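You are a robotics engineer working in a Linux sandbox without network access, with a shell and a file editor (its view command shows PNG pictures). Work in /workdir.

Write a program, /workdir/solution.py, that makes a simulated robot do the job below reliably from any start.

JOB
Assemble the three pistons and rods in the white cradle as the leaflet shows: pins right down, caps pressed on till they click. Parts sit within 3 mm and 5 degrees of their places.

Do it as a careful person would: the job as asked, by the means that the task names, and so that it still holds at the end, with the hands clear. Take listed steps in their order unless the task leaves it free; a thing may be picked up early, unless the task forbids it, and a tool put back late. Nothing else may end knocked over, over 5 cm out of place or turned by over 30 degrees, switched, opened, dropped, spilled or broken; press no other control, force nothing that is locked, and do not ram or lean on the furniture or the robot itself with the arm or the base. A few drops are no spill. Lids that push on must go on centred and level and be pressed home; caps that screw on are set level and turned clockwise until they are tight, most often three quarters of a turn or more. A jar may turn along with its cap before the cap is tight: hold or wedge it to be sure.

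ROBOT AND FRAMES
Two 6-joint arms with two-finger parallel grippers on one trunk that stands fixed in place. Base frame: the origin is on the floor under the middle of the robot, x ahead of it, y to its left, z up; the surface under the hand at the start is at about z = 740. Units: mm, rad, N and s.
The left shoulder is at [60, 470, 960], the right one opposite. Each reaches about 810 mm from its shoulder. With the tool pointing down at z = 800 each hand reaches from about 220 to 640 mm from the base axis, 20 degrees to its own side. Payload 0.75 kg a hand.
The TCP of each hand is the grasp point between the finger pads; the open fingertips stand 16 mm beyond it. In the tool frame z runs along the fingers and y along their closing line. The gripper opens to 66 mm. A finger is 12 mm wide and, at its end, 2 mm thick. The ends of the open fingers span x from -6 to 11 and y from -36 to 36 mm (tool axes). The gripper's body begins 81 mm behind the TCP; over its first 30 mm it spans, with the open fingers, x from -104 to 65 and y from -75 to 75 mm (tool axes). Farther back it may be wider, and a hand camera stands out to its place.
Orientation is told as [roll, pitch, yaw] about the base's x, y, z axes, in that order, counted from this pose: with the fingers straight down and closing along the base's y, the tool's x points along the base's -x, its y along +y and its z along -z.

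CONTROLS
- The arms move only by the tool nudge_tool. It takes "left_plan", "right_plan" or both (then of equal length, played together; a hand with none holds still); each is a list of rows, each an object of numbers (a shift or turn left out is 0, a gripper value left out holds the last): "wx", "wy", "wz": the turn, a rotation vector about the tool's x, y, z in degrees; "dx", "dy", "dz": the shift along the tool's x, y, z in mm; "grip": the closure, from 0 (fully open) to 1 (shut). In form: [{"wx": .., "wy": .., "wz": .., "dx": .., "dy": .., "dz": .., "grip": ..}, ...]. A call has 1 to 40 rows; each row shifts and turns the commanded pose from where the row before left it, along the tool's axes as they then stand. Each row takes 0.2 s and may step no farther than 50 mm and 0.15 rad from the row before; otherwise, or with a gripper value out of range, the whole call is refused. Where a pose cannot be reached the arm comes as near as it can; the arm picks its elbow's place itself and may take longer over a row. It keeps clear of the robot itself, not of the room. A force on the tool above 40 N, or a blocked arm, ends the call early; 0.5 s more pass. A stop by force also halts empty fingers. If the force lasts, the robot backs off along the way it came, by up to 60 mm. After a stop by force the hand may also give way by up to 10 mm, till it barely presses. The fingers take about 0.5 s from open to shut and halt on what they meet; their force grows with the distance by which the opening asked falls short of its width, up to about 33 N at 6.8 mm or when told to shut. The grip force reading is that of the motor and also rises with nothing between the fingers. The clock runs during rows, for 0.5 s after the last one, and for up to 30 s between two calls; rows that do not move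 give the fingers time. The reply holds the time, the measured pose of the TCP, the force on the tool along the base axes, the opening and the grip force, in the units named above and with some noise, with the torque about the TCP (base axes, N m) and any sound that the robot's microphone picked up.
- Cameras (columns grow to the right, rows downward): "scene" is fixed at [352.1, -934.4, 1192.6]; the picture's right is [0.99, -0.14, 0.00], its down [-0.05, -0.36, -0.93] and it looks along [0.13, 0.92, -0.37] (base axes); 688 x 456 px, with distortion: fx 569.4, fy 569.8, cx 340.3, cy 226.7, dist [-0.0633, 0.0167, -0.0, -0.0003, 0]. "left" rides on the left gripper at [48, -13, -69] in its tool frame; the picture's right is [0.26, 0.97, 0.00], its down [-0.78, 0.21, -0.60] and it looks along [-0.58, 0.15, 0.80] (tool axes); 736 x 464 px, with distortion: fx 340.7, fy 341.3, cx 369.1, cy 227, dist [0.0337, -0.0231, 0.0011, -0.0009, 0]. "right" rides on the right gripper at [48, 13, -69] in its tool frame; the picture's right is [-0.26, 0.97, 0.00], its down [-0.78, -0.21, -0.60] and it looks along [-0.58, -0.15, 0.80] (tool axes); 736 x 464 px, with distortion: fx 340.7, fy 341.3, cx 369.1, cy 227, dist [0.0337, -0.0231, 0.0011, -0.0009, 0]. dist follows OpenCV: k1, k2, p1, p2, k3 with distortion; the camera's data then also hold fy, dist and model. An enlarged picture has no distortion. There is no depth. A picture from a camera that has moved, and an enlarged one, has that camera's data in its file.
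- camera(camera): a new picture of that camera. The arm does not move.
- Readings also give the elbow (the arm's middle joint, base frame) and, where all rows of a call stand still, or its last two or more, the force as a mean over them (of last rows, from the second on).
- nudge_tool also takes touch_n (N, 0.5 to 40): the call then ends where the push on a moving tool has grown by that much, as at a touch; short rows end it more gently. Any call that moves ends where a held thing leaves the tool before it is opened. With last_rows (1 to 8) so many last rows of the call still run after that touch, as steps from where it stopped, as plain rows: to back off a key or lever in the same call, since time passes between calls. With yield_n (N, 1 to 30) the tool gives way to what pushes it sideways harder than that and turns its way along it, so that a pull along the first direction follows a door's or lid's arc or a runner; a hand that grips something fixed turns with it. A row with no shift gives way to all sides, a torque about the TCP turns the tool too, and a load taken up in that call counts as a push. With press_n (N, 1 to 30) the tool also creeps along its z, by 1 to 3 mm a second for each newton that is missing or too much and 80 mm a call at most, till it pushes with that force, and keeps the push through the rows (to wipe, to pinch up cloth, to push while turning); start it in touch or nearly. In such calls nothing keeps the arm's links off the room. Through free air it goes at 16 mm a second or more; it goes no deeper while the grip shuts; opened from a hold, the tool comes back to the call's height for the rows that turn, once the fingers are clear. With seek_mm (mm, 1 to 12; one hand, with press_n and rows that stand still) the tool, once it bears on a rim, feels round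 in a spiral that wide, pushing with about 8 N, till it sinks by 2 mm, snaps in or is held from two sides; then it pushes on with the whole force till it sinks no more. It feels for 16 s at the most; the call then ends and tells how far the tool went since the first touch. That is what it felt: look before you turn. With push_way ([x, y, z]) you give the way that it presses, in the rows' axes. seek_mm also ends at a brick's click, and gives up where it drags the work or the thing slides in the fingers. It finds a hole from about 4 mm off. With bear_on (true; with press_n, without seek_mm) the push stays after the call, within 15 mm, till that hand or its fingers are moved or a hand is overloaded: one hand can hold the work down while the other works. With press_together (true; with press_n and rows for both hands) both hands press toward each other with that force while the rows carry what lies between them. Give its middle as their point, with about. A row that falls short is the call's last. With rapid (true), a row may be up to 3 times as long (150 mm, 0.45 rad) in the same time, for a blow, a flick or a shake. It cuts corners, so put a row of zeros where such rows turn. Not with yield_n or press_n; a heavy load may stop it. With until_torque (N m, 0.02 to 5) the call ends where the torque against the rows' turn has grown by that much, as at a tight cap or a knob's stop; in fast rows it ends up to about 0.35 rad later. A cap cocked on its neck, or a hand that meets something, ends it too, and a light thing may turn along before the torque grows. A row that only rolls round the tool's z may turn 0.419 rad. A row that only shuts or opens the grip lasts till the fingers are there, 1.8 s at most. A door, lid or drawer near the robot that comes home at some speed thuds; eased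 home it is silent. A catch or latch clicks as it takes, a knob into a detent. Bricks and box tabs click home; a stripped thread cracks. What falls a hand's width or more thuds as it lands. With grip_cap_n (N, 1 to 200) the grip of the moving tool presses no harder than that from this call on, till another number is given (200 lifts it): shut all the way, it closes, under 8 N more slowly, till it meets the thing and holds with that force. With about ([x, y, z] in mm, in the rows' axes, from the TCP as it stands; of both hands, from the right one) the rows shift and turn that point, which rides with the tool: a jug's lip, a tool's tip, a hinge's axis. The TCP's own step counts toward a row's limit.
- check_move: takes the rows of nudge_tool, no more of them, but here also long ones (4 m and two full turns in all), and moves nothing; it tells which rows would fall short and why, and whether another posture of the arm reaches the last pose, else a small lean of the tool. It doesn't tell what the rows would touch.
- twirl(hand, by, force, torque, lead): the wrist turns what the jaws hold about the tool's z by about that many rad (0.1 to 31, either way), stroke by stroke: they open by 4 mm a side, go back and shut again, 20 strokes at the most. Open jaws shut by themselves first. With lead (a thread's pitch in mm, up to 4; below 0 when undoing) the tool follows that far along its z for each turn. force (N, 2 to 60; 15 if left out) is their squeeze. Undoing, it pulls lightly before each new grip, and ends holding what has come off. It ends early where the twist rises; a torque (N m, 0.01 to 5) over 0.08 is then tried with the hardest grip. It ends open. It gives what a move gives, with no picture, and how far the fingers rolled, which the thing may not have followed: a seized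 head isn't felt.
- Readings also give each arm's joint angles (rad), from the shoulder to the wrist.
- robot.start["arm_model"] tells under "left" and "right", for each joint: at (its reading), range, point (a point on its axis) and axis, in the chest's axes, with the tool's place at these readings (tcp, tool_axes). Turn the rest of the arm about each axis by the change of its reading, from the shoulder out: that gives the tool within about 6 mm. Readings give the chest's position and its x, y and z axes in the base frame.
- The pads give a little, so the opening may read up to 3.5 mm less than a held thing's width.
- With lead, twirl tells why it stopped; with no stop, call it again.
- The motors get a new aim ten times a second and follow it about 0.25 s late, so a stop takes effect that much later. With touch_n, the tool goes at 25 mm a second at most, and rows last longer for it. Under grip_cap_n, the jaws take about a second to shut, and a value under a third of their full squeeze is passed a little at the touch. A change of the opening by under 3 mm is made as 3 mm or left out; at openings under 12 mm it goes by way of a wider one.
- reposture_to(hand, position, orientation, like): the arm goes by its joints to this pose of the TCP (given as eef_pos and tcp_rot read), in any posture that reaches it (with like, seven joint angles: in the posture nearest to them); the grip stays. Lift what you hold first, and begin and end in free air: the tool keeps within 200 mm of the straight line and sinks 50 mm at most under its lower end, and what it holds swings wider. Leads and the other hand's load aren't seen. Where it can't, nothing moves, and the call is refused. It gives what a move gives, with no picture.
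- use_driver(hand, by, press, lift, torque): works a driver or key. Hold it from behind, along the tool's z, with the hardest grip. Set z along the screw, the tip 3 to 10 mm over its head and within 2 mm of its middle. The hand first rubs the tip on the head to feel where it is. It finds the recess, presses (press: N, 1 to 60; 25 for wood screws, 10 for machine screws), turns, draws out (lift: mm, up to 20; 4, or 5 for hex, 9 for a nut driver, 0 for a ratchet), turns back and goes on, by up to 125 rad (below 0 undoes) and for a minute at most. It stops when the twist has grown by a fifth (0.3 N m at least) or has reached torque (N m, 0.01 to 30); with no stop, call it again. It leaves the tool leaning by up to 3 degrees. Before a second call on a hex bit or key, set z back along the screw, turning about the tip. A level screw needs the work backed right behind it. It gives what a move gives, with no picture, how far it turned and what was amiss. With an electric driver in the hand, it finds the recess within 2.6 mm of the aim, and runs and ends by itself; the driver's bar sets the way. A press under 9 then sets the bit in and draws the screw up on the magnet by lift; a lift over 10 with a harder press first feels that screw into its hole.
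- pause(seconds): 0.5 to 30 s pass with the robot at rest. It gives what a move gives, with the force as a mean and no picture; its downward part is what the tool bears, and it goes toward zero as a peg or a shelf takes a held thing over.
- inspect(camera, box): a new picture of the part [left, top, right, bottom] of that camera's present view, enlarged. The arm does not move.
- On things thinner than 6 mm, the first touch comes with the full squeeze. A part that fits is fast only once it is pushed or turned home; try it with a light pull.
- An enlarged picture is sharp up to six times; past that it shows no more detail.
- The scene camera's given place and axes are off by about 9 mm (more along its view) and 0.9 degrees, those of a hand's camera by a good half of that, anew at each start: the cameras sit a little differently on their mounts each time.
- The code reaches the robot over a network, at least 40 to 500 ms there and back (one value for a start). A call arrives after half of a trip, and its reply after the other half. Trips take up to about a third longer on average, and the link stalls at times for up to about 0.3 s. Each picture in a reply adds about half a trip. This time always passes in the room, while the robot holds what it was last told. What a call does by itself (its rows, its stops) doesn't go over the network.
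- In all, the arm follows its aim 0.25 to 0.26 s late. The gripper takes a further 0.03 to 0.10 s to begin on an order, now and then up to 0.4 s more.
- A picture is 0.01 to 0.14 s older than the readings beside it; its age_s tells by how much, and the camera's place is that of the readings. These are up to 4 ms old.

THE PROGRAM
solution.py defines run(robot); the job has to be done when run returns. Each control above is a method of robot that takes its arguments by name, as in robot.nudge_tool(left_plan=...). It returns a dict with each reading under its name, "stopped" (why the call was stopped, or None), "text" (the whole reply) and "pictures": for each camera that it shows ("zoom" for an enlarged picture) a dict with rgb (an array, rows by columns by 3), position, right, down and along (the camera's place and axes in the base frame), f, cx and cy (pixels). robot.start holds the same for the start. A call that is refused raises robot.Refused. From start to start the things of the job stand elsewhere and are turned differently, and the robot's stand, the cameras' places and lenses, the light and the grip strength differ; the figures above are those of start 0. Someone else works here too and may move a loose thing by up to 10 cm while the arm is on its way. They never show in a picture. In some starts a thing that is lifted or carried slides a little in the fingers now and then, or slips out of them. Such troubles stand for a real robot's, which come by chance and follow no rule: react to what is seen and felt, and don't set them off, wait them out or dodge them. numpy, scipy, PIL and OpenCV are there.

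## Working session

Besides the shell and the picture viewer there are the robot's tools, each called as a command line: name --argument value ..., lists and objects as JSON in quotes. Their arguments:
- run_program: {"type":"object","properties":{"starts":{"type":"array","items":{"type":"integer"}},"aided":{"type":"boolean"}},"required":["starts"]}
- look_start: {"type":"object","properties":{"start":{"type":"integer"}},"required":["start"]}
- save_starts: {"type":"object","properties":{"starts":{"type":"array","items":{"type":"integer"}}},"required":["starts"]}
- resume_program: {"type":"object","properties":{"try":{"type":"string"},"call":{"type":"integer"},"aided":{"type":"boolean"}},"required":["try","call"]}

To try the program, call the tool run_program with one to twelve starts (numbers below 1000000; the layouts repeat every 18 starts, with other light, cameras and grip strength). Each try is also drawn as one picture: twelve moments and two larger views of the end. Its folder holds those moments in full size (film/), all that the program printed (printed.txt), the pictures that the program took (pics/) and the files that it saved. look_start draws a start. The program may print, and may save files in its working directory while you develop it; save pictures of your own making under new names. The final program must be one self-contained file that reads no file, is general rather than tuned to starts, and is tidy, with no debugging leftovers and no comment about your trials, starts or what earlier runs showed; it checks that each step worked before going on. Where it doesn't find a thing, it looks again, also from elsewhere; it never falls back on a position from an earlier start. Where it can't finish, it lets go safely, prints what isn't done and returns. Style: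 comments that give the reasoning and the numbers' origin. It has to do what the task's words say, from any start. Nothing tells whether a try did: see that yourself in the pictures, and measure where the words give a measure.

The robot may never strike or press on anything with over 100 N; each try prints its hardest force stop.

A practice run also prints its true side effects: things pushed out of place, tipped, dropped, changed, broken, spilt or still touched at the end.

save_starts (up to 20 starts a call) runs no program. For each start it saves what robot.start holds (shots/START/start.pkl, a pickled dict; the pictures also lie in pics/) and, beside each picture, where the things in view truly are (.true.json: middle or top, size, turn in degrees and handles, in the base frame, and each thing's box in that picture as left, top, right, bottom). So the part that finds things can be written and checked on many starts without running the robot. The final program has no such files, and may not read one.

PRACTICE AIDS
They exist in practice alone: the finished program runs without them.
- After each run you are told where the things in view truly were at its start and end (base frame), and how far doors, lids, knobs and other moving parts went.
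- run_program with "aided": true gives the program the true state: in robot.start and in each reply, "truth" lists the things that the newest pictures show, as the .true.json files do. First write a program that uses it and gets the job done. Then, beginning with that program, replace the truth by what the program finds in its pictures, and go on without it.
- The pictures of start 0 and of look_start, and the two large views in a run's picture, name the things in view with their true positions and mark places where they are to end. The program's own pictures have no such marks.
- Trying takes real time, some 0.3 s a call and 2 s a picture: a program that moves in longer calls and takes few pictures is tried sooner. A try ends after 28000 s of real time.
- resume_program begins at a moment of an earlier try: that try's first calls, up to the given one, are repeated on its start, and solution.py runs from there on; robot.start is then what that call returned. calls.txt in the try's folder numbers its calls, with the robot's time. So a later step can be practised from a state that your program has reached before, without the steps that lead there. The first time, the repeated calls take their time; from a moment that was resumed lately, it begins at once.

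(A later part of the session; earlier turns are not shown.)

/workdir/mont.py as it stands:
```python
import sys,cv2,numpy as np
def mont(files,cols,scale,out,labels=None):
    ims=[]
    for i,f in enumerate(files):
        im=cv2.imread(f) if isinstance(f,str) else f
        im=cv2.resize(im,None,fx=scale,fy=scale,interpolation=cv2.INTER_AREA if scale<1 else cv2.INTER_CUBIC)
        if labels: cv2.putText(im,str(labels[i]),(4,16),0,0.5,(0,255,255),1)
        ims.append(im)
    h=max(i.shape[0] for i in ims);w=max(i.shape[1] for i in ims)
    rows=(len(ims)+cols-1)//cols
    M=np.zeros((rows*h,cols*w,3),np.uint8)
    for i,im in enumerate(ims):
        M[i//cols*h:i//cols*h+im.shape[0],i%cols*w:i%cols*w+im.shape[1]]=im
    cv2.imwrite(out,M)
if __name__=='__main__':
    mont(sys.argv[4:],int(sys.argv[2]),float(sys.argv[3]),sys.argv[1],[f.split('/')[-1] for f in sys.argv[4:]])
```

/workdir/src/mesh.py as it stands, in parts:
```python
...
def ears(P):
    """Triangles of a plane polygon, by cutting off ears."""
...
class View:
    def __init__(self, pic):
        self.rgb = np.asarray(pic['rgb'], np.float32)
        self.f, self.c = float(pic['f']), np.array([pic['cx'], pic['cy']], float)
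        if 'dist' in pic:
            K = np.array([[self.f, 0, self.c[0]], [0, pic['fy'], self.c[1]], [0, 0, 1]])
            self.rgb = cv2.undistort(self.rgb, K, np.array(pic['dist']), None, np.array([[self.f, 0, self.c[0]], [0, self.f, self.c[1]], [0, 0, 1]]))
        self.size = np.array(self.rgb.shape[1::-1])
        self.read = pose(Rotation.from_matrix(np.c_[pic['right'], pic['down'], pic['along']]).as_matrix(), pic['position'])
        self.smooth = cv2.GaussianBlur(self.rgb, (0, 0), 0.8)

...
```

```bash
mkdir -p /workdir/sol && cd /workdir && cat > sol/a_geometry.py <<'EOF'
import itertools

import cv2
import numpy as np
from scipy.spatial.transform import Rotation

# ------------------------------------------------------------------------------------------------ poses
# A pose is a 4 x 4 matrix; a twist is a shift (mm) and a rotation vector (rad) in a pose's own axes.

DOWN = np.diag([-1.0, 1.0, -1.0])       # the tool's axes at roll = pitch = yaw = 0
TABLE = 740.0


def rotv(v):
    return cv2.Rodrigues(np.array(v, float))[0]


def logr(R):
    return Rotation.from_matrix(R).as_rotvec()


def rx(a):
    return rotv([a, 0, 0])


def ry(a):
    return rotv([0, a, 0])


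def rz(a):
    return rotv([0, 0, a])


def pose(R=None, p=(0, 0, 0)):
    T = np.eye(4)
    if R is not None:
        T[:3, :3] = R
    T[:3, 3] = p
    return T


def shift(x=0.0, y=0.0, z=0.0):
    return pose(None, (x, y, z))


def inv(T):
    return pose(T[:3, :3].T, -T[:3, :3].T @ T[:3, 3])


def apply(T, P):
    return np.asarray(P, float) @ T[:3, :3].T + T[:3, 3]


def twist(x):
    return pose(rotv(x[3:]), x[:3])


def gap(A, B):
    """The twist that takes pose A to pose B."""
    D = inv(A) @ B
    return np.r_[D[:3, 3], logr(D[:3, :3])]


def adjoint(T):
    """Turns a twist in the axes of T into the same motion in the axes that T is given in."""
    R = T[:3, :3]
    return np.block([[R, np.cross(T[:3, 3], R.T).T], [np.zeros((3, 3)), R]])


def heading(T):
    return np.arctan2(T[1, 0], T[0, 0])


def lean(azimuth, tilt):
    """Tool axes with the fingers tilted from straight down towards an azimuth, the camera on the low side."""
    return rz(azimuth) @ ry(-tilt) @ DOWN


def spread(mm, rad):
    """Standard deviations of a twist; each of the two may be one number or three."""
    return np.r_[np.broadcast_to(mm, 3), np.broadcast_to(rad, 3)].astype(float)


# ------------------------------------------------------------------------------------------------ kinematics
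# Lengths and the bend of the upper arm follow from the joints' points in robot.start["arm_model"].
# Joint vectors leave out the third reading, which belongs to no joint.

UPPER, BEND, FORE, HAND = 305.85, 0.19595, 300.0, 199.7
SIDE = {"left": 1, "right": -1}
FLANGE = np.array([[0.0, 0, 1], [0, 1, 0], [-1, 0, 0]])


def shoulder(side):
    return np.array([60.0, 470.0 * side, 960.0])


def chain(side, q):
    """The tool's pose, and each joint's axis and a point on it."""
    waist = rz(-side * q[0])
    elbow = shoulder(side) + waist @ ry(q[1] + BEND)[:, 2] * UPPER
    fore = waist @ ry(q[1] + q[2] - np.pi / 2)
    wrist = elbow + fore[:, 0] * FORE
    hand = fore @ rx(-side * q[3]) @ ry(q[4])
    axes = np.array([-side * waist[:, 2], waist[:, 1], waist[:, 1], -side * fore[:, 0], hand[:, 1], -side * hand[:, 0]])
    points = np.array([shoulder(side), shoulder(side), elbow, wrist, wrist, wrist])
    return pose(hand @ rx(-side * q[5]) @ FLANGE, wrist + hand[:, 0] * HAND), axes, points


def forward(side, q):
    return chain(side, q)[0]


def jacobian(side, q, point):
    """Shift of a point on the tool and turn of the tool (base axes) for each joint's radian."""
    _, axes, points = chain(side, q)
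    return np.c_[np.cross(axes, point - points), axes].T


def backward(side, T):
    """Joint angles for a tool pose, elbow up; out of reach, the elbow comes out straight (at BEND)."""
    w = T[:3, 3] - T[:3, 2] * HAND - shoulder(side)
    azimuth = np.arctan2(w[1], w[0])
    elbow = np.arccos(np.clip((w @ w - UPPER ** 2 - FORE ** 2) / (2 * UPPER * FORE), -1, 1))
    upper = np.arctan2(np.hypot(w[0], w[1]), w[2]) - np.arctan2(FORE * np.sin(elbow), UPPER + FORE * np.cos(elbow))
    M = (rz(azimuth) @ ry(upper + elbow - np.pi / 2)).T @ T[:3, :3] @ FLANGE.T
    return np.array([-side * azimuth, upper - BEND, elbow + BEND, -side * np.arctan2(M[1, 0], -M[2, 0]),
                     np.arccos(np.clip(M[0, 0], -1, 1)), -side * np.arctan2(M[0, 1], M[0, 2])])


EOF
cat > sol/b_shapes.py <<'EOF'
# ------------------------------------------------------------------------------------------------ shapes
# A solid is (corners, outward triangles, material of each triangle).

WOOD, WHITE, GREEN, IRON, COPPER, SHINY, BLACK, BROWN, FINGER = range(9)


def fan(P):
    """Triangles that fill a plane polygon, found by cutting off its ears."""
    P = P - P.mean(0)
    normal = np.cross(P, np.roll(P, -1, 0)).sum(0)

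    def turn(a, b, c):
        return np.cross(b - a, c - a) @ normal

    left, done = list(range(len(P))), []
    while len(left) > 3:
        for k in range(len(left)):
            ear = [left[k - 1], left[k], left[(k + 1) % len(left)]]
            a, b, c = P[ear]
            Q = P[[i for i in left if i not in ear]]
            if turn(a, b, c) > 1e-9 and not ((turn(a, b, Q) > 0) & (turn(b, c, Q) > 0) & (turn(c, a, Q) > 0)).any():
                break
        done.append(ear)
        del left[k]
    return done + [left]


def loft(rings, stuff, hollow=False):
    """The skin through rings of points: with two lids or, if hollow, closing on itself. stuff may go by band."""
    rings = np.array(rings, float)
    m, n = rings.shape[:2]
    bands = np.broadcast_to(stuff, m if hollow else m - 1)
    F = []
    for j, i in itertools.product(range(len(bands)), range(n)):
        a, b, c, d = j * n + i, j * n + (i + 1) % n, (j + 1) % m * n + (i + 1) % n, (j + 1) % m * n + i
        F += [[a, b, c], [a, c, d]]
    if not hollow:
        F += [t[::-1] for t in fan(rings[0])] + [[i + (m - 1) * n for i in t] for t in fan(rings[-1])]
    V, F = rings.reshape(-1, 3), np.array(F)
    skin = np.repeat(bands, 2 * n)
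    return V, (F if np.linalg.det(V[F]).sum() > 0 else F[:, ::-1]), np.r_[skin, [bands[0]] * (len(F) - len(skin))]


def laid(outline, axis, value):
    return np.insert(np.array(outline, float), axis, value, axis=1)


def prism(outline, axis, lo, hi, stuff):
    return loft([laid(outline, axis, lo), laid(outline, axis, hi)], stuff)


def box(x0, x1, y0, y1, z0, z1, stuff):
    return prism([(x0, y0), (x1, y0), (x1, y1), (x0, y1)], 2, z0, z1, stuff)


def arc(radius, first=0.0, last=360.0, n=32, centre=(0, 0)):
    a = np.radians(np.linspace(first, last, n, endpoint=abs(last - first) < 360))
    return radius * np.c_[np.cos(a), np.sin(a)] + centre


def lathe(profile, axis, stuff, centre=(0, 0), n=32, hollow=False):
    return loft([laid(arc(r, n=n, centre=centre), axis, h) for r, h in profile], stuff, hollow)


def moved(solids, by=(0, 0, 0), flip=(1, 1, 1)):
    return [(V * flip + by, F if np.prod(flip) > 0 else F[:, ::-1], stuff) for V, F, stuff in solids]


def paired(solids, axis=1):
    """The solids and their mirror images."""
    return solids + moved(solids, flip=1 - 2 * np.eye(3)[axis])


class Model:
    """A shape with what the pictures and the clearance checks need: triangles, edges, boxes and skin points."""

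    def __init__(self, solids):
        self.tris = np.concatenate([V[F] for V, F, _ in solids])
        self.stuff = np.concatenate([stuff for _, _, stuff in solids]).astype(int)
        self.boxes = np.array([(V.min(0), V.max(0)) for V, _, _ in solids])
        normal = np.cross(self.tris[:, 1] - self.tris[:, 0], self.tris[:, 2] - self.tris[:, 0])
        self.normal = normal / (np.linalg.norm(normal, axis=1, keepdims=True) + 1e-12)
        ends, faces, first = [], [], 0
        for V, F, _ in solids:
            owner = {(f[k - 1], f[k]): first + i for i, f in enumerate(F) for k in range(3)}
            ends += [V[[a, b]] for a, b in owner if a < b]
            faces += [(i, owner[b, a]) for (a, b), i in owner.items() if a < b]
            first += len(F)
        ends, faces = np.array(ends), np.array(faces)
        bend = (self.normal[faces[:, 0]] * self.normal[faces[:, 1]]).sum(1)
        painted = self.stuff[faces[:, 0]] != self.stuff[faces[:, 1]]
        # Edges are cut into pieces of at most 5 mm, so that a piece is either seen or not.
        kept = np.flatnonzero((bend < 0.9995) | painted)
        count = np.ceil(np.linalg.norm(ends[kept, 1] - ends[kept, 0], axis=1) / 5 + 1e-9).astype(int)
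        edge = np.repeat(kept, count)
        self.piece = (ends[edge, 1] - ends[edge, 0]) / np.repeat(count, count)[:, None]
        self.start = ends[edge, 0] + self.piece * np.concatenate([np.arange(c) for c in count])[:, None]
        self.flanks = self.normal[faces[edge]]
        self.sharp = ((bend < 0.85) | painted)[edge]
        skin = np.r_[self.tris.reshape(-1, 3), self.start, self.tris.mean(1)]
        self.skin = skin[np.unique(np.round(skin / 3), axis=0, return_index=True)[1]]
        self.middle = (self.boxes[:, 0].min(0) + self.boxes[:, 1].max(0)) / 2
        self.radius = np.linalg.norm(self.skin - self.middle, axis=1).max()


class Body:
    """A model at a pose in the base frame."""

    def __init__(self, model, at):
        self.model, self.pose = model, at

    @property
    def middle(self):
        return apply(self.pose, self.model.middle)

    def distance(self, points):
        """From each point to the nearest of the model's boxes; below zero inside one."""
        P = apply(inv(self.pose), points)[:, None]
        out = np.maximum(self.model.boxes[:, 0] - P, P - self.model.boxes[:, 1])
        return (np.linalg.norm(np.maximum(out, 0), axis=2) + np.minimum(out.max(2), 0)).min(1)


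EOF
cat > sol/c_models.py <<'EOF'
# ------------------------------------------------------------------------------------------------ the things
# All sizes are in mm and were measured in enlarged pictures, by fitting these shapes to them.
# Cradle axes: x along the lanes, 0 where they end at the seats; y = 0 on the middle lane; z = 0 on the table.

PITCH = 90.0        # from lane to lane
LANE = 28.06        # height of a lane's top
AXIS = 37.0         # height of a seated piston's axis
FLAT = 19.45        # from the piston's axis to its flats
BORE = 22.5         # from the piston's skirt end to its pin hole
HALF = 8.3          # half the thickness of rod and cap
SPAN = 106.0        # from the rod's split face to its eye


def seat(foot, stuff):
    """The trough and the end stop that hold a piston, as they stand on the cradle."""
    half = [(36, foot), (36, 28.4), (30.8, 28.4), (21.4, 17.5)]
    return [prism(half + [(-y, z) for y, z in half[::-1]], 0, 0.3, 33, stuff),
            prism([(52.9, foot), (62.8, foot), (62.8, 31.4), (56, 31.4), (52.9, 26)], 1, -20, 20, stuff)]


def cradle_model():
    lip = prism([(28.46, LANE - 1), (32, LANE - 1), (32, LANE + 3.4), (30.4, LANE + 3.4), (28.46, LANE + 0.5)],
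                0, -163.2, -55.5, WHITE)
    lane = [box(-163.2, 0, -32, 32, 7, LANE, WHITE)] + paired([lip]) + seat(7, WHITE)
    bolts = [lathe([(6, 7), (5, 11)], 2, BLACK, (x, 45), 12) for x in (-153.2, 55.9)]
    plate = box(-168.4, 67.2, -134.8, 134.8, 0, 7, GREEN)
    return Model([plate] + lane + paired(moved(lane, (0, PITCH, 0)) + bolts))


def piston_model():
    """x along the axis, from the skirt end to the crown; z along the pin hole."""
    wide = np.sqrt(29 ** 2 - FLAT ** 2)
    corners = np.array([(0, -wide), (35, -wide), (35, wide), (0, wide)]) - (BORE, 0)
    a = np.sort(np.r_[np.linspace(-np.pi, np.pi, 24, endpoint=False) + 0.01, np.arctan2(corners[:, 1], corners[:, 0])])
    way = np.c_[np.cos(a), np.sin(a)]
    rim = way * (np.where(way > 0, corners[2], corners[0]) / way).min(1, keepdims=True) + (BORE, 0)
    hole = way * 7.9 + (BORE, 0)
    wall = loft([laid(rim, 2, 9.55), laid(rim, 2, FLAT), laid(hole, 2, FLAT), laid(hole, 2, 9.55)], SHINY, True)
    end = np.degrees(np.arcsin(FLAT / 29))
    cheek = prism(np.r_[arc(29, -end, end, 9), [(21, FLAT), (21, -FLAT)]], 0, 0, 35, SHINY)
    bands = [35] + [37.6 + 4.7 * i + w for i in range(3) for w in (0, 1.4)] + [52]
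    crown = lathe([(29, x) for x in bands], 0, [SHINY, BLACK] * 3 + [SHINY])
    return Model(paired([wall], 2) + paired([cheek]) + [crown])


def half_bearing(boss):
    """Half of the big end with its shell; x from the split face into the metal."""
    end = np.degrees(np.arcsin(boss / 23.7))
    iron = np.r_[[(27.5, 0), (27.5, boss)], arc(23.7, end, 180 - end, 11), [(-27.5, boss), (-27.5, 0)],
                 arc(17.1, 180, 0, 15)]
    shell = np.r_[arc(17.1, 0, 180, 15), arc(15.8, 180, 0, 15)]
    return [prism(iron[:, ::-1], 2, -HALF, HALF, IRON), prism(shell[:, ::-1], 2, -HALF, HALF, COPPER)]


def rod_model():
    """x from the split face to the eye."""
    shank = prism([(19, -10), (SPAN - 10, -7), (SPAN - 10, 7), (19, 10)], 2, -6, 6, IRON)
    eye = lathe([(11.6, -HALF), (11.6, HALF), (8.1, HALF), (8.1, -HALF)], 2, IRON, (SPAN, 0), 24, True)
    stud = lathe([(1.8, -20.5), (2.8, -19.3), (2.8, 1)], 0, IRON, (22, 0), 12)
    return Model(half_bearing(13.6) + [shank, eye] + paired([stud]))


def finger_solids(opening):
    """Tool axes. The fingers toe in by 5.6 degrees, so that only their ends are the opening apart."""
    side = np.array([(-0.7, 15.6), (9.1, 15.6), (18, -27.3), (20.1, -37.8), (27.6, -45.6), (30.5, -52), (28, -59),
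                     (20, -63), (-20, -63), (-26, -55), (-21.9, -43.9)])
    inner, outer = laid(side, 1, 0.098 * (15.6 - side[:, 1])), laid(side, 1, 2.2 + 0.416 * (15.6 - side[:, 1]))
    outer[:, 1] = np.minimum(outer[:, 1], 25)
    return paired(moved([loft([inner, outer], FINGER), box(-22, 20, 7, 24, -81, -62, FINGER)], (0, opening / 2, 0)))


def hand_model(side, opening):
    """Fingers, rail, motor, the plate on the back, and the camera on its stalk."""
    camera = prism([(65.5, -79.5), (56.5, -67.3), (44.3, -76.5), (53.5, -88.7)], 1, -10, 10, FINGER)
    return Model(finger_solids(opening) + moved([camera, box(0, 55, -5, 5, -95, -85, FINGER)], (0, -14 * side, 0))
                 + [box(-30, 24, -75, 75, -111, -81, FINGER), box(-45, 35, -35, 35, -210, -111, FINGER),
                    prism([(-30, -111), (-58, -85), (-111, -85), (-111, -124), (-30, -150)], 1, -30, 30, FINGER)])


CRADLE, PISTON, ROD = cradle_model(), piston_model(), rod_model()
CAP = Model(moved(half_bearing(13.1), flip=(-1, 1, 1)))     # x = 0 on the split face, the metal behind it
PIN = Model([lathe([(4.3, -19), (6.3, -19), (7.5, -17.8), (7.5, 17.8), (6.3, 19), (4.3, 19)], 2, SHINY, n=24,
                   hollow=True)])
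# A piston's or pin's share of its rack, in the part's own axes.
PISTON_RACK = Model(moved(seat(5, BROWN) + [box(-9, 0, -21, 21, 5, 26, BROWN), box(-15, 68, -45, 45, -2, 5, BROWN)],
                          (0, 0, -AXIS)))
PIN_RACK = Model([box(-13, 13, -40, 40, -23, -5, BROWN)])
# The leaflet leans back at about 50 degrees, just behind the cradle.
LEAFLET, LEAFLET_PLACE = Model([box(0, 350, -260, 260, -4, 0, WHITE)]), pose(ry(-0.9), (80, -10, 0))


EOF
cat > sol/d_vision.py <<'EOF'
# ------------------------------------------------------------------------------------------------ fitting shapes
# Everything is measured by laying a model's edges on the edges in a picture.

class View:
    """A picture without distortion."""

    def __init__(self, picture):
        self.rgb = np.asarray(picture["rgb"], np.float32)
        self.f, self.centre = float(picture["f"]), np.array([picture["cx"], picture["cy"]], float)
        self.size = np.array(self.rgb.shape[1::-1])
        self.blurs = {}

    def project(self, P):
        return self.f * P[..., :2] / np.maximum(P[..., 2:], 1.0) + self.centre

    def rays(self, uv):
        return np.c_[(uv - self.centre) / self.f, np.ones(len(uv))]

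    def inside(self, uv, margin=3):
        return ((uv > margin) & (uv < self.size - 1 - margin)).all(-1)

    def blurred(self, stride):
        if stride not in self.blurs:
            self.blurs[stride] = cv2.GaussianBlur(self.rgb, (0, 0), 0.8 * stride)
        return self.blurs[stride]

    def sample(self, uv, stride):
        u, v = np.moveaxis(uv.astype(np.float32), -1, 0)
        return cv2.remap(self.blurred(stride), u, v, cv2.INTER_LINEAR, borderMode=cv2.BORDER_REPLICATE)


class Shot:
    """The views from one place of a camera, and the fingers that stand in them."""

    def __init__(self, at, views, fingers):
        self.pose, self.views, self.fingers = at, views, fingers

    def placed(self, bodies):
        """The bodies as (model, pose in the camera's axes); the fingers come last."""
        return [(b.model, inv(self.pose) @ b.pose) for b in bodies] + [self.fingers]


def cast(placed, rays):
    """Depth, material, normal and index of what each ray meets first; where it meets nothing, the table."""
    n = len(rays)
    depth, stuff, normal, owner = np.full(n, 1e4), np.full(n, WOOD), np.zeros((n, 3)), np.full(n, -1)
    unit = rays / np.linalg.norm(rays, axis=1, keepdims=True)
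    for k, (model, T) in enumerate(placed):
        mine = np.flatnonzero(np.linalg.norm(np.cross(unit, apply(T, model.middle)), axis=1) < model.radius)
        if not len(mine):
            continue
        P, N = apply(T, model.tris), model.normal @ T[:3, :3].T
        off = (N * P[:, 0]).sum(1)
        facing = np.flatnonzero((off < 0) & (P[..., 2].max(1) > 1))
        walls = np.cross(np.roll(P[facing], 1, 1), P[facing]).astype(np.float32)
        R = rays[mine].astype(np.float32)
        r, t = np.nonzero((R @ walls[:, 0].T <= 0) & (R @ walls[:, 1].T <= 0) & (R @ walls[:, 2].T <= 0))
        r, t = mine[r], facing[t]
        z = off[t] / np.minimum((rays[r] * N[t]).sum(1), -1e-9)
        order = np.argsort(-z)
        order = order[z[order] < depth[r[order]]]
        r, t = r[order], t[order]
        depth[r], stuff[r], normal[r], owner[r] = z[order], model.stuff[t], N[t], k
    return depth, stuff, normal, owner


class Outline:
    """Points on those edges of placed[k] that show in a view, with the material on either side."""

    def __init__(self, view, placed, k, most=400):
        model, T = placed[k]
        A, B = apply(T, model.start), apply(T, model.start + model.piece)
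        front = np.einsum("ij,ikj->ik", inv(T)[:3, 3] - model.start, model.flanks) > 0
        ua, ub = view.project(A), view.project(B)
        drawn = ((front[:, 0] != front[:, 1]) | (model.sharp & front[:, 0])) & (A[:, 2] > 15)
        length = np.linalg.norm(ub - ua, axis=1) * drawn * (view.inside(ua) | view.inside(ub))
        run = np.cumsum(length)
        step = max(3.0, run[-1] / (2 * most))
        marks = np.arange(step / 2, run[-1], step)
        i = np.searchsorted(run, marks)
        P = model.start[i] + model.piece[i] * (1 - (run[i] - marks) / length[i])[:, None]
        uv, z = view.project(apply(T, P)), apply(T, P)[:, 2]
        across = (ub - ua)[i][:, ::-1] * (1, -1) / length[i][:, None]
        hits = cast(placed, view.rays(np.r_[uv, uv - across, uv + across]))
        depth, stuff, normal, owner = (a.reshape(3, len(P), *a.shape[1:]) for a in hits)
        # Where two solids of a model meet flush there is nothing to see.
        flush = ((stuff[1] == stuff[2]) & ((normal[1] * normal[2]).sum(1) > 0.85)
                 & (np.abs(depth[1] - depth[2]) < 2 + 8 * z / view.f))
        seen = view.inside(uv, 6) & (depth[0] > z - 0.4) & (owner[1:] == k).any(0) & ~flush
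        self.points, self.across, self.stuff = P[seen], across[seen], stuff[1:, seen].T
        self.border = (owner[1] != owner[2])[seen]
        self.shown = seen.sum() * step * np.median(z) / view.f if seen.any() else 0.0     # mm of edge


def ramp(value, lo, hi):
    return np.clip((value - lo) / (hi - lo), 0, 1)


def likeness(rgb, stuff):
    """How well colours suit materials, 0 to 1; by hue wherever light and exposure may change."""
    total = rgb.sum(-1) + 12
    warm, green = (rgb[..., 0] - rgb[..., 2]) / total, (rgb[..., 1] - rgb[..., 0]) / total
    grey = ramp(warm, 0.22, 0.15) * ramp(green, -0.12, -0.06)
    table = {WOOD: ramp(total, 60, 140) * (0.5 + 0.5 * ramp(warm, 0.06, 0.12)), WHITE: grey * ramp(total, 150, 250),
             GREEN: ramp(green, 0.02, 0.08), IRON: 0.3 + 0.7 * grey, COPPER: ramp(warm, 0.02, 0.15),
             SHINY: np.ones_like(warm), BLACK: ramp(total, 520, 350), BROWN: ramp(warm, 0.08, 0.16),
             FINGER: ramp(total, 360, 260)}
    return np.choose(np.broadcast_to(stuff, warm.shape), [table[k] for k in sorted(table)])


def colour_steps():
    """For each pair of materials, the way that the colour goes from one to the other; zero where it's not sure."""
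    usual = {WOOD: (190, 140, 95), WHITE: (230, 222, 195), GREEN: (55, 120, 95), IRON: (90, 86, 88),
             COPPER: (170, 95, 40), BLACK: (25, 22, 20), BROWN: (105, 62, 38), FINGER: (35, 30, 25)}
    steps = np.zeros((9, 9, 3))
    for a, b in itertools.product(usual, repeat=2):
        steps[a, b] = np.subtract(usual[b], usual[a])
    for warm in (WOOD, BROWN, COPPER):      # iron may shine brighter than these, but never warmer
        steps[IRON, warm], steps[warm, IRON] = (1, 0, -1), (-1, 0, 1)
    for dark in (BLACK, FINGER):
        steps[dark, SHINY], steps[SHINY, dark] = 1, -1
    return steps


STEPS = colour_steps()


def match(view, outline, uv, sigma):
    """For each outline point, how many pixels across it the likeliest edge lies, and its worth from 0 to 1."""
    stride = 1 if sigma < 4 else 2 if sigma < 10 else 4
    reach = int(np.ceil(2.5 * sigma / stride)) + 2
    offsets = np.arange(-reach - 3, reach + 4) * stride
    line = uv[:, None] + offsets[None, :, None] * outline.across[:, None]
    I = view.sample(line, stride)
    slope = (I[:, 4:-2] - I[:, 2:-4]) / 2
    a, b = outline.stuff.T
    strength = np.linalg.norm(slope, axis=2) * ((slope * STEPS[a, b][:, None]).sum(2) >= 0)
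    suits = likeness(I[:, :-6], a[:, None]) * likeness(I[:, 6:], b[:, None]) * view.inside(line[:, 3:-3])
    lo, mid, hi = strength[:, :-2], strength[:, 1:-1], strength[:, 2:]
    # The grain of the pictures gives slopes of up to about 2.5 grey levels a pixel.
    worth = ((mid >= lo) & (mid > hi) & (mid > 2.5)) * mid / (mid + 8) * suits[:, 1:-1]
    offsets = offsets[4:-4]
    i, j = np.arange(len(uv)), np.argmax(worth * np.exp(-0.5 * (offsets / (sigma + 0.5)) ** 2), 1)
    peak = 0.5 * (lo - hi)[i, j] / np.minimum((lo - 2 * mid + hi)[i, j], -1e-6)
    return offsets[j] + stride * np.clip(peak, -0.5, 0.5), worth[i, j]


class Fit:
    """Moves cameras and bodies till the modelled edges lie on the pictured ones.

    loose: {shot or body: how far off it may be, as a spread in its own axes}; marks: bodies that stay, but whose
    edges hold the cameras; scene: all bodies, for what hides what; reach: how far off the edges may lie, in mm.
    Afterwards, by body: share (of its visible edges that were found) and shown (mm of them); by shot or body:
    doubt (the covariance of its pose).
    """

    def __init__(self, shots, loose, marks, scene, reach):
        self.slot = {item: slice(6 * i, 6 * i + 6) for i, item in enumerate(loose)}
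        first = {item: item.pose for item in loose}
        prior = np.diag(np.concatenate([sd ** -2.0 for sd in loose.values()]))
        traced = [b for b in scene if b in loose or b in marks]
        # The search narrows by a third each round, to the 0.2 mm by which the models' sharp edges are off.
        rounds = int(np.log(reach / 0.2) / 0.4) + 3
        for n in range(rounds):
            if n in (0, rounds // 2, rounds - 2):
                outlines = [(shot, view, body, Outline(view, shot.placed(scene), scene.index(body)))
                            for shot in shots for view in shot.views for body in traced]
                outlines = [o for o in outlines if len(o[3].points) >= 5]
            rows = [self.rows(*o, max(0.2, reach * np.exp(-0.4 * n))) for o in outlines]
            J, r, worth = (np.concatenate(a) for a in zip(*rows, (np.zeros((0, len(prior))), [], [])))
            off, x = np.concatenate([gap(first[item], item.pose) for item in loose]), np.zeros(len(prior))
            for _ in range(5):
                # Wrong matches lose their weight; ten neighbouring points count as one measurement.
                weight = worth / (1 + 2 * (r - J @ x) ** 2) ** 2 / 10
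                self.info = J.T @ (J * weight[:, None])
                x = np.linalg.solve(self.info + prior, J.T @ (weight * r) - prior @ off)
            for item in loose:
                item.pose = item.pose @ twist(x[self.slot[item]])
        covariance = np.linalg.inv(self.info + prior)
        self.doubt = {item: covariance[s, s] for item, s in self.slot.items()}
        self.shown, found = {b: 0.0 for b in traced}, {b: 0.0 for b in traced}
        for (_, _, body, outline), (J, r, worth) in zip(outlines, rows):
            self.shown[body] += outline.shown
            found[body] += outline.shown * np.mean((worth > 0.15) & (np.abs(r - J @ x) < 1.5))
        self.share = {b: found[b] / max(self.shown[b], 1e-9) for b in traced}
        self.outlines, self.last = outlines, rows

    def rows(self, shot, view, body, outline, reach):
        """One outline's equations, in units of the search's width."""
        T = inv(shot.pose) @ body.pose
        P, n = apply(T, outline.points), outline.across
        sigma = np.clip(reach * view.f / np.median(P[:, 2]), 0.8, 40)
        r, worth = match(view, outline, view.project(P), sigma)
        g = view.f / P[:, 2:] * np.c_[n, -(n * P[:, :2]).sum(1) / P[:, 2]]
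        J = np.zeros((len(P), 6 * len(self.slot)))
        if shot in self.slot:
            J[:, self.slot[shot]] = -np.c_[g, np.cross(P, g)]
        if body in self.slot:
            g = g @ T[:3, :3]
            J[:, self.slot[body]] = np.c_[g, np.cross(outline.points, g)]
        return J / sigma, r / sigma, worth


def search(shot, model, poses, reach, scene=(), keep=4):
    """Slides the model, at each of the poses, up to reach mm across the shot's last view; the best few poses.

    An edge counts for a place as far as it runs the same way as the model's edge, and against it where it
    crosses, so that clutter adds up to nothing.
    """
    view, others = shot.views[-1], shot.placed(scene)
    depth = apply(inv(shot.pose) @ poses[0], model.middle)[2]
    # Shrunk to where a pixel is a 40th of the model's radius, as the poses are only that near the truth.
    scale = min(1.0, 40 * depth / (view.f * model.radius))
    small = cv2.GaussianBlur(cv2.resize(view.rgb, None, fx=scale, fy=scale, interpolation=cv2.INTER_AREA), (0, 0), 0.7)
    slope = (cv2.Sobel(small, -1, 1, 0) + 1j * cv2.Sobel(small, -1, 0, 1)) / 8
    field = (slope ** 2).sum(2)
    field = field / (np.abs(field) + 60)
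    m = int(reach * view.f * scale / max(depth, 20)) + 1
    field = np.pad(cv2.GaussianBlur(np.dstack([field.real, field.imag]).astype(np.float32), (0, 0), 1.2),
                   ((m + 1, m + 1), (m + 1, m + 1), (0, 0)))
    found = []
    for T in poses:
        local = inv(shot.pose) @ T
        outline = Outline(view, [(model, local)] + others, 0, 150)
        if len(outline.points) < 15:
            continue
        uv = np.round((view.project(apply(local, outline.points)) + 0.5) * scale - 0.5).astype(int) + 1
        way = (outline.across @ (1, 1j)) ** 2 * np.where(outline.border, 1.0, 0.5)
        score = sum(field[v:v + 2 * m + 1, u:u + 2 * m + 1] @ np.float32([w.real, w.imag]) for (u, v), w in zip(uv, way))
        v, u = np.unravel_index(np.argmax(score), score.shape)
        middle = apply(local, model.middle)
        slide = np.array([u - m, v - m, 0]) / scale * middle[2] / view.f
        found.append((score[v, u] / np.sqrt(len(uv)), shot.pose @ shift(*slide) @ local))
    return [T for _, T in sorted(found, key=lambda f: -f[0])[:keep]]


EOF
cat > lab2.py <<'EOF'
import glob,json,os,pickle,sys,time
for f in sorted(glob.glob('/workdir/sol/[a-y]_*.py')): exec(compile(open(f).read(),f,'exec'))
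from mont import mont
np.set_printoptions(precision=2,suppress=True,linewidth=170)
def loadpic(f):
    c=json.load(open(f.replace('.png','.json'))); c['rgb']=cv2.imread(f)[...,::-1]
    if 'dist' in c:
        K=np.array([[c['f'],0,c['cx']],[0,c['fy'],c['cy']],[0,0,1]]); K2=K.copy(); K2[1,1]=c['f']
        c['rgb']=cv2.undistort(np.ascontiguousarray(c['rgb']),K,np.array(c['dist']),None,K2)
    return c
def campose(c): return pose(Rotation.from_matrix(np.c_[c['right'],c['down'],c['along']]).as_matrix(),c['position'])
def overlay(fit,gamma=0.8):
    ims={}
    for (shot,view,body,o),(J,r,w) in zip(fit.outlines,fit.last):
        im=ims.setdefault(id(view),np.ascontiguousarray((255*np.clip(view.rgb/255,0,1)**gamma).astype(np.uint8)[...,::-1]))
        uv=view.project(apply(inv(shot.pose)@body.pose,o.points))
        for u,ok in zip(uv,(w>0.15)&(np.abs(r)<1.5)): cv2.circle(im,tuple((u*16).astype(int)),16,(255,0,0) if ok else (0,0,255),-1,cv2.LINE_AA,4)
    return list(ims.values())
EOF
cat > t13.py <<'EOF'
from lab2 import *
import lab2
P1,P2,P3,Ts=pickle.load(open('parts.pkl','rb'))
print({k:round(v,1) for k,v in P1.items()},{k:round(v,1) for k,v in P2.items()})
def V(n): return loadpic(glob.glob(f'runs/007_start0/pics/{n:03d}_*.png')[0])
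F=Model(finger_solids(66))
M={h:pose(Rotation.from_matrix(np.array([[0.2565*s,-0.776,-0.5763],[0.9665,0.206*s,0.1527*s],[0,-0.5965,0.8028]])).as_matrix(),[47.9,-12.6*s,-68.7]) for h,s in SIDE.items()}
FT=pickle.load(open('fg.pkl','rb'))[1]
sets=[(PISTON,((63,64),(63,65),(69,70),(76,77),(76,78),(90,92))),(ROD,((15,17),(24,26),(35,36),(35,36),(40,41),(57,58))),(CAP,((35,37),(45,46),(10,),(5,)))]
ims=[];lab=[]
for (model,L),TT in zip(sets,Ts):
    for ns,(n,T) in zip(L,TT):
        shot=Shot(np.eye(4),[View(V(n)) for n in ns],(F,FT[0 if model is PISTON else 1]))
        b=Body(model,T); sc=[b]+([Body(PISTON_RACK,T)] if model is PISTON else [])
        t=time.time(); f=Fit([shot],{b:spread(5,.05)},[],sc,2.0); t1=time.time()-t
        T1=b.pose; t=time.time()
        C=search(shot,model,[T1@shift(12,-9,0)@pose(rz(a+.05)) for a in np.arange(0,6.28,.13)],25)
        print(ns,round(f.share[b],2),round(f.shown[b]),gap(T,T1),np.sqrt(np.diag(f.doubt[b]))*[1,1,1,57,57,57],round(t1,2),round(time.time()-t,2),[round(gap(T1,c)[5],2) for c in C],gap(T1,C[0])[:3])
        ims.append(overlay(f)[-1]); lab.append(ns)
mont([ims[i] for i in (0,2,3,5,6,10,11,12,13)],3,0.85,'viz/m1.png')
EOF
python3 t13.py
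```

```text
{'R': 29, 'Rs': np.float64(28.8), 'L': np.float64(50.6), 'fl': np.float64(19.5), 'xs': np.float64(34.3), 'py': np.float64(21.1), 'pz': np.float64(9.6), 'pd': 36, 'hx': np.float64(21.8), 'hr': np.float64(7.9), 'g0': np.float64(37.1), 'gp': np.float64(4.7), 'gw': np.float64(1.4)} {'h': np.float64(8.3), 'ri': np.float64(15.8), 'rs': np.float64(17.1), 'ro': np.float64(23.8), 'w': 27.5, 'bl': np.float64(13.6), 'L': np.float64(107.0), 'eo': np.float64(11.6), 'ei': np.float64(8.2), 'sh': np.float64(5.9), 'sw0': np.float64(10.0), 'sw1': np.float64(7.1), 'sy': np.float64(22.1), 'sr': np.float64(2.8), 'sl': np.float64(20.8), 'sc': np.float64(-0.2)}
(63, 64) 0.8 2075 [ 0.59  0.04 -1.22 -0.   -0.01 -0.  ] [0.33 0.13 0.41 0.47 0.44 0.27] 0.16 0.3 [np.float64(0.01), np.float64(0.05), np.float64(-0.12), np.float64(0.18)] [ 2.05  0.57 -4.74]
(63, 65) 0.84 1780 [ 0.69  0.64 -1.21 -0.01 -0.01 -0.  ] [0.49 0.32 0.58 0.45 0.53 0.35] 0.14 0.29 [np.float64(0.01), np.float64(0.05), np.float64(-0.12), np.float64(0.18)] [ 2.32  2.67 -4.02]
(69, 70) 0.82 1803 [ 0.15  0.02 -0.1   0.    0.   -0.  ] [0.35 0.12 0.16 0.32 0.18 0.25] 0.14 0.31 [np.float64(-0.12), np.float64(0.01), np.float64(0.05), np.float64(0.18)] [10.73  4.47 -1.53]
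(76, 77) 0.79 1488 [-0.34  0.27 -1.48  0.02 -0.   -0.  ] [0.26 0.17 0.52 0.63 0.58 0.2 ] 0.24 0.39 [np.float64(0.01), np.float64(0.05), np.float64(-0.12), np.float64(-3.11)] [-1.05 -0.5   2.1 ]
(76, 78) 0.75 1655 [-0.5   0.34 -0.43 -0.   -0.   -0.  ] [0.32 0.37 0.67 0.39 0.65 0.32] 0.18 0.28 [np.float64(0.05), np.float64(-3.11), np.float64(0.01), np.float64(-2.98)] [ 0.67 -1.97  2.5 ]
(90, 92) 0.74 1666 [-0.16  0.82 -1.52 -0.01 -0.    0.  ] [0.24 0.34 0.45 0.39 0.6  0.36] 0.09 0.21 [np.float64(0.05), np.float64(0.01), np.float64(-0.12), np.float64(3.04)] [ 0.3  -1.52  1.24]
(15, 17) 0.71 1420 [-0.15  0.08  0.25  0.   -0.    0.  ] [0.4  0.22 0.51 0.54 0.23 0.12] 0.09 0.22 [np.float64(0.01), np.float64(0.05), np.float64(-0.12), np.float64(0.18)] [ 3.82 -2.12 -6.03]
(24, 26) 0.51 1150 [-0.41  0.86  1.76  0.01 -0.01  0.01] [0.17 0.45 0.92 0.77 0.68 0.34] 0.1 0.24 [np.float64(0.01), np.float64(0.18), np.float64(0.05), np.float64(-0.12)] [ 1.96 -0.94  1.07]
(35, 36) 0.7 983 [ 0.01  0.04 -0.05 -0.   -0.01  0.  ] [0.16 0.14 0.61 0.72 0.97 0.25] 0.11 0.24 [np.float64(0.05), np.float64(0.01), np.float64(0.18), np.float64(0.31)] [1.13 0.21 0.58]
(35, 36) 0.63 1017 [ 0.42 -0.21  0.84  0.01 -0.   -0.  ] [0.21 0.3  1.32 0.92 0.98 0.23] 0.18 0.23 [np.float64(0.05), np.float64(0.01), np.float64(0.18), np.float64(-0.12)] [ 8.66 -3.33  0.33]
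(40, 41) 0.62 1526 [ 0.45 -0.12  0.13  0.02 -0.    0.  ] [0.12 0.11 0.45 0.59 0.48 0.12] 0.12 0.24 [np.float64(0.01), np.float64(0.05), np.float64(-0.12), np.float64(-0.25)] [ 0.93 -0.33  3.73]
(57, 58) 0.68 1346 [-0.12  0.03  0.16 -0.   -0.    0.  ] [0.41 0.18 0.33 0.42 0.17 0.14] 0.13 0.35 [np.float64(0.01), np.float64(0.05), np.float64(-0.12), np.float64(-0.25)] [ 8.2  -2.27 -8.64]
(35, 37) 0.72 810 [-0.67 -0.58 -1.86  0.01  0.01  0.02] [0.43 0.18 0.71 0.8  0.86 0.52] 0.2 0.26 [np.float64(0.01), np.float64(0.05), np.float64(-0.12), np.float64(-0.25)] [0.15 0.75 1.56]
(45, 46) 0.73 713 [ 0.08 -0.   -0.19 -0.01  0.01 -0.01] [0.15 0.17 0.53 1.73 1.06 0.36] 0.13 0.27 [np.float64(-0.12), np.float64(0.01), np.float64(0.05), np.float64(-0.77)] [-0.01  0.04  3.46]
(10,) 0.83 408 [ 0.37 -0.45 -0.46 -0.01  0.01 -0.  ] [0.38 1.32 1.4  0.95 1.19 0.65] 0.04 0.31 [np.float64(0.01), np.float64(0.05), np.float64(-0.12), np.float64(0.18)] [ 1.02 -5.46 -7.51]
(5,) 0.71 378 [ 0.21  0.14  0.46 -0.    0.   -0.01] [0.66 0.88 2.27 1.83 1.65 1.24] 0.03 0.29 [np.float64(0.01), np.float64(0.05), np.float64(-0.12), np.float64(0.18)] [ 1.49 -1.72 -6.73]
```

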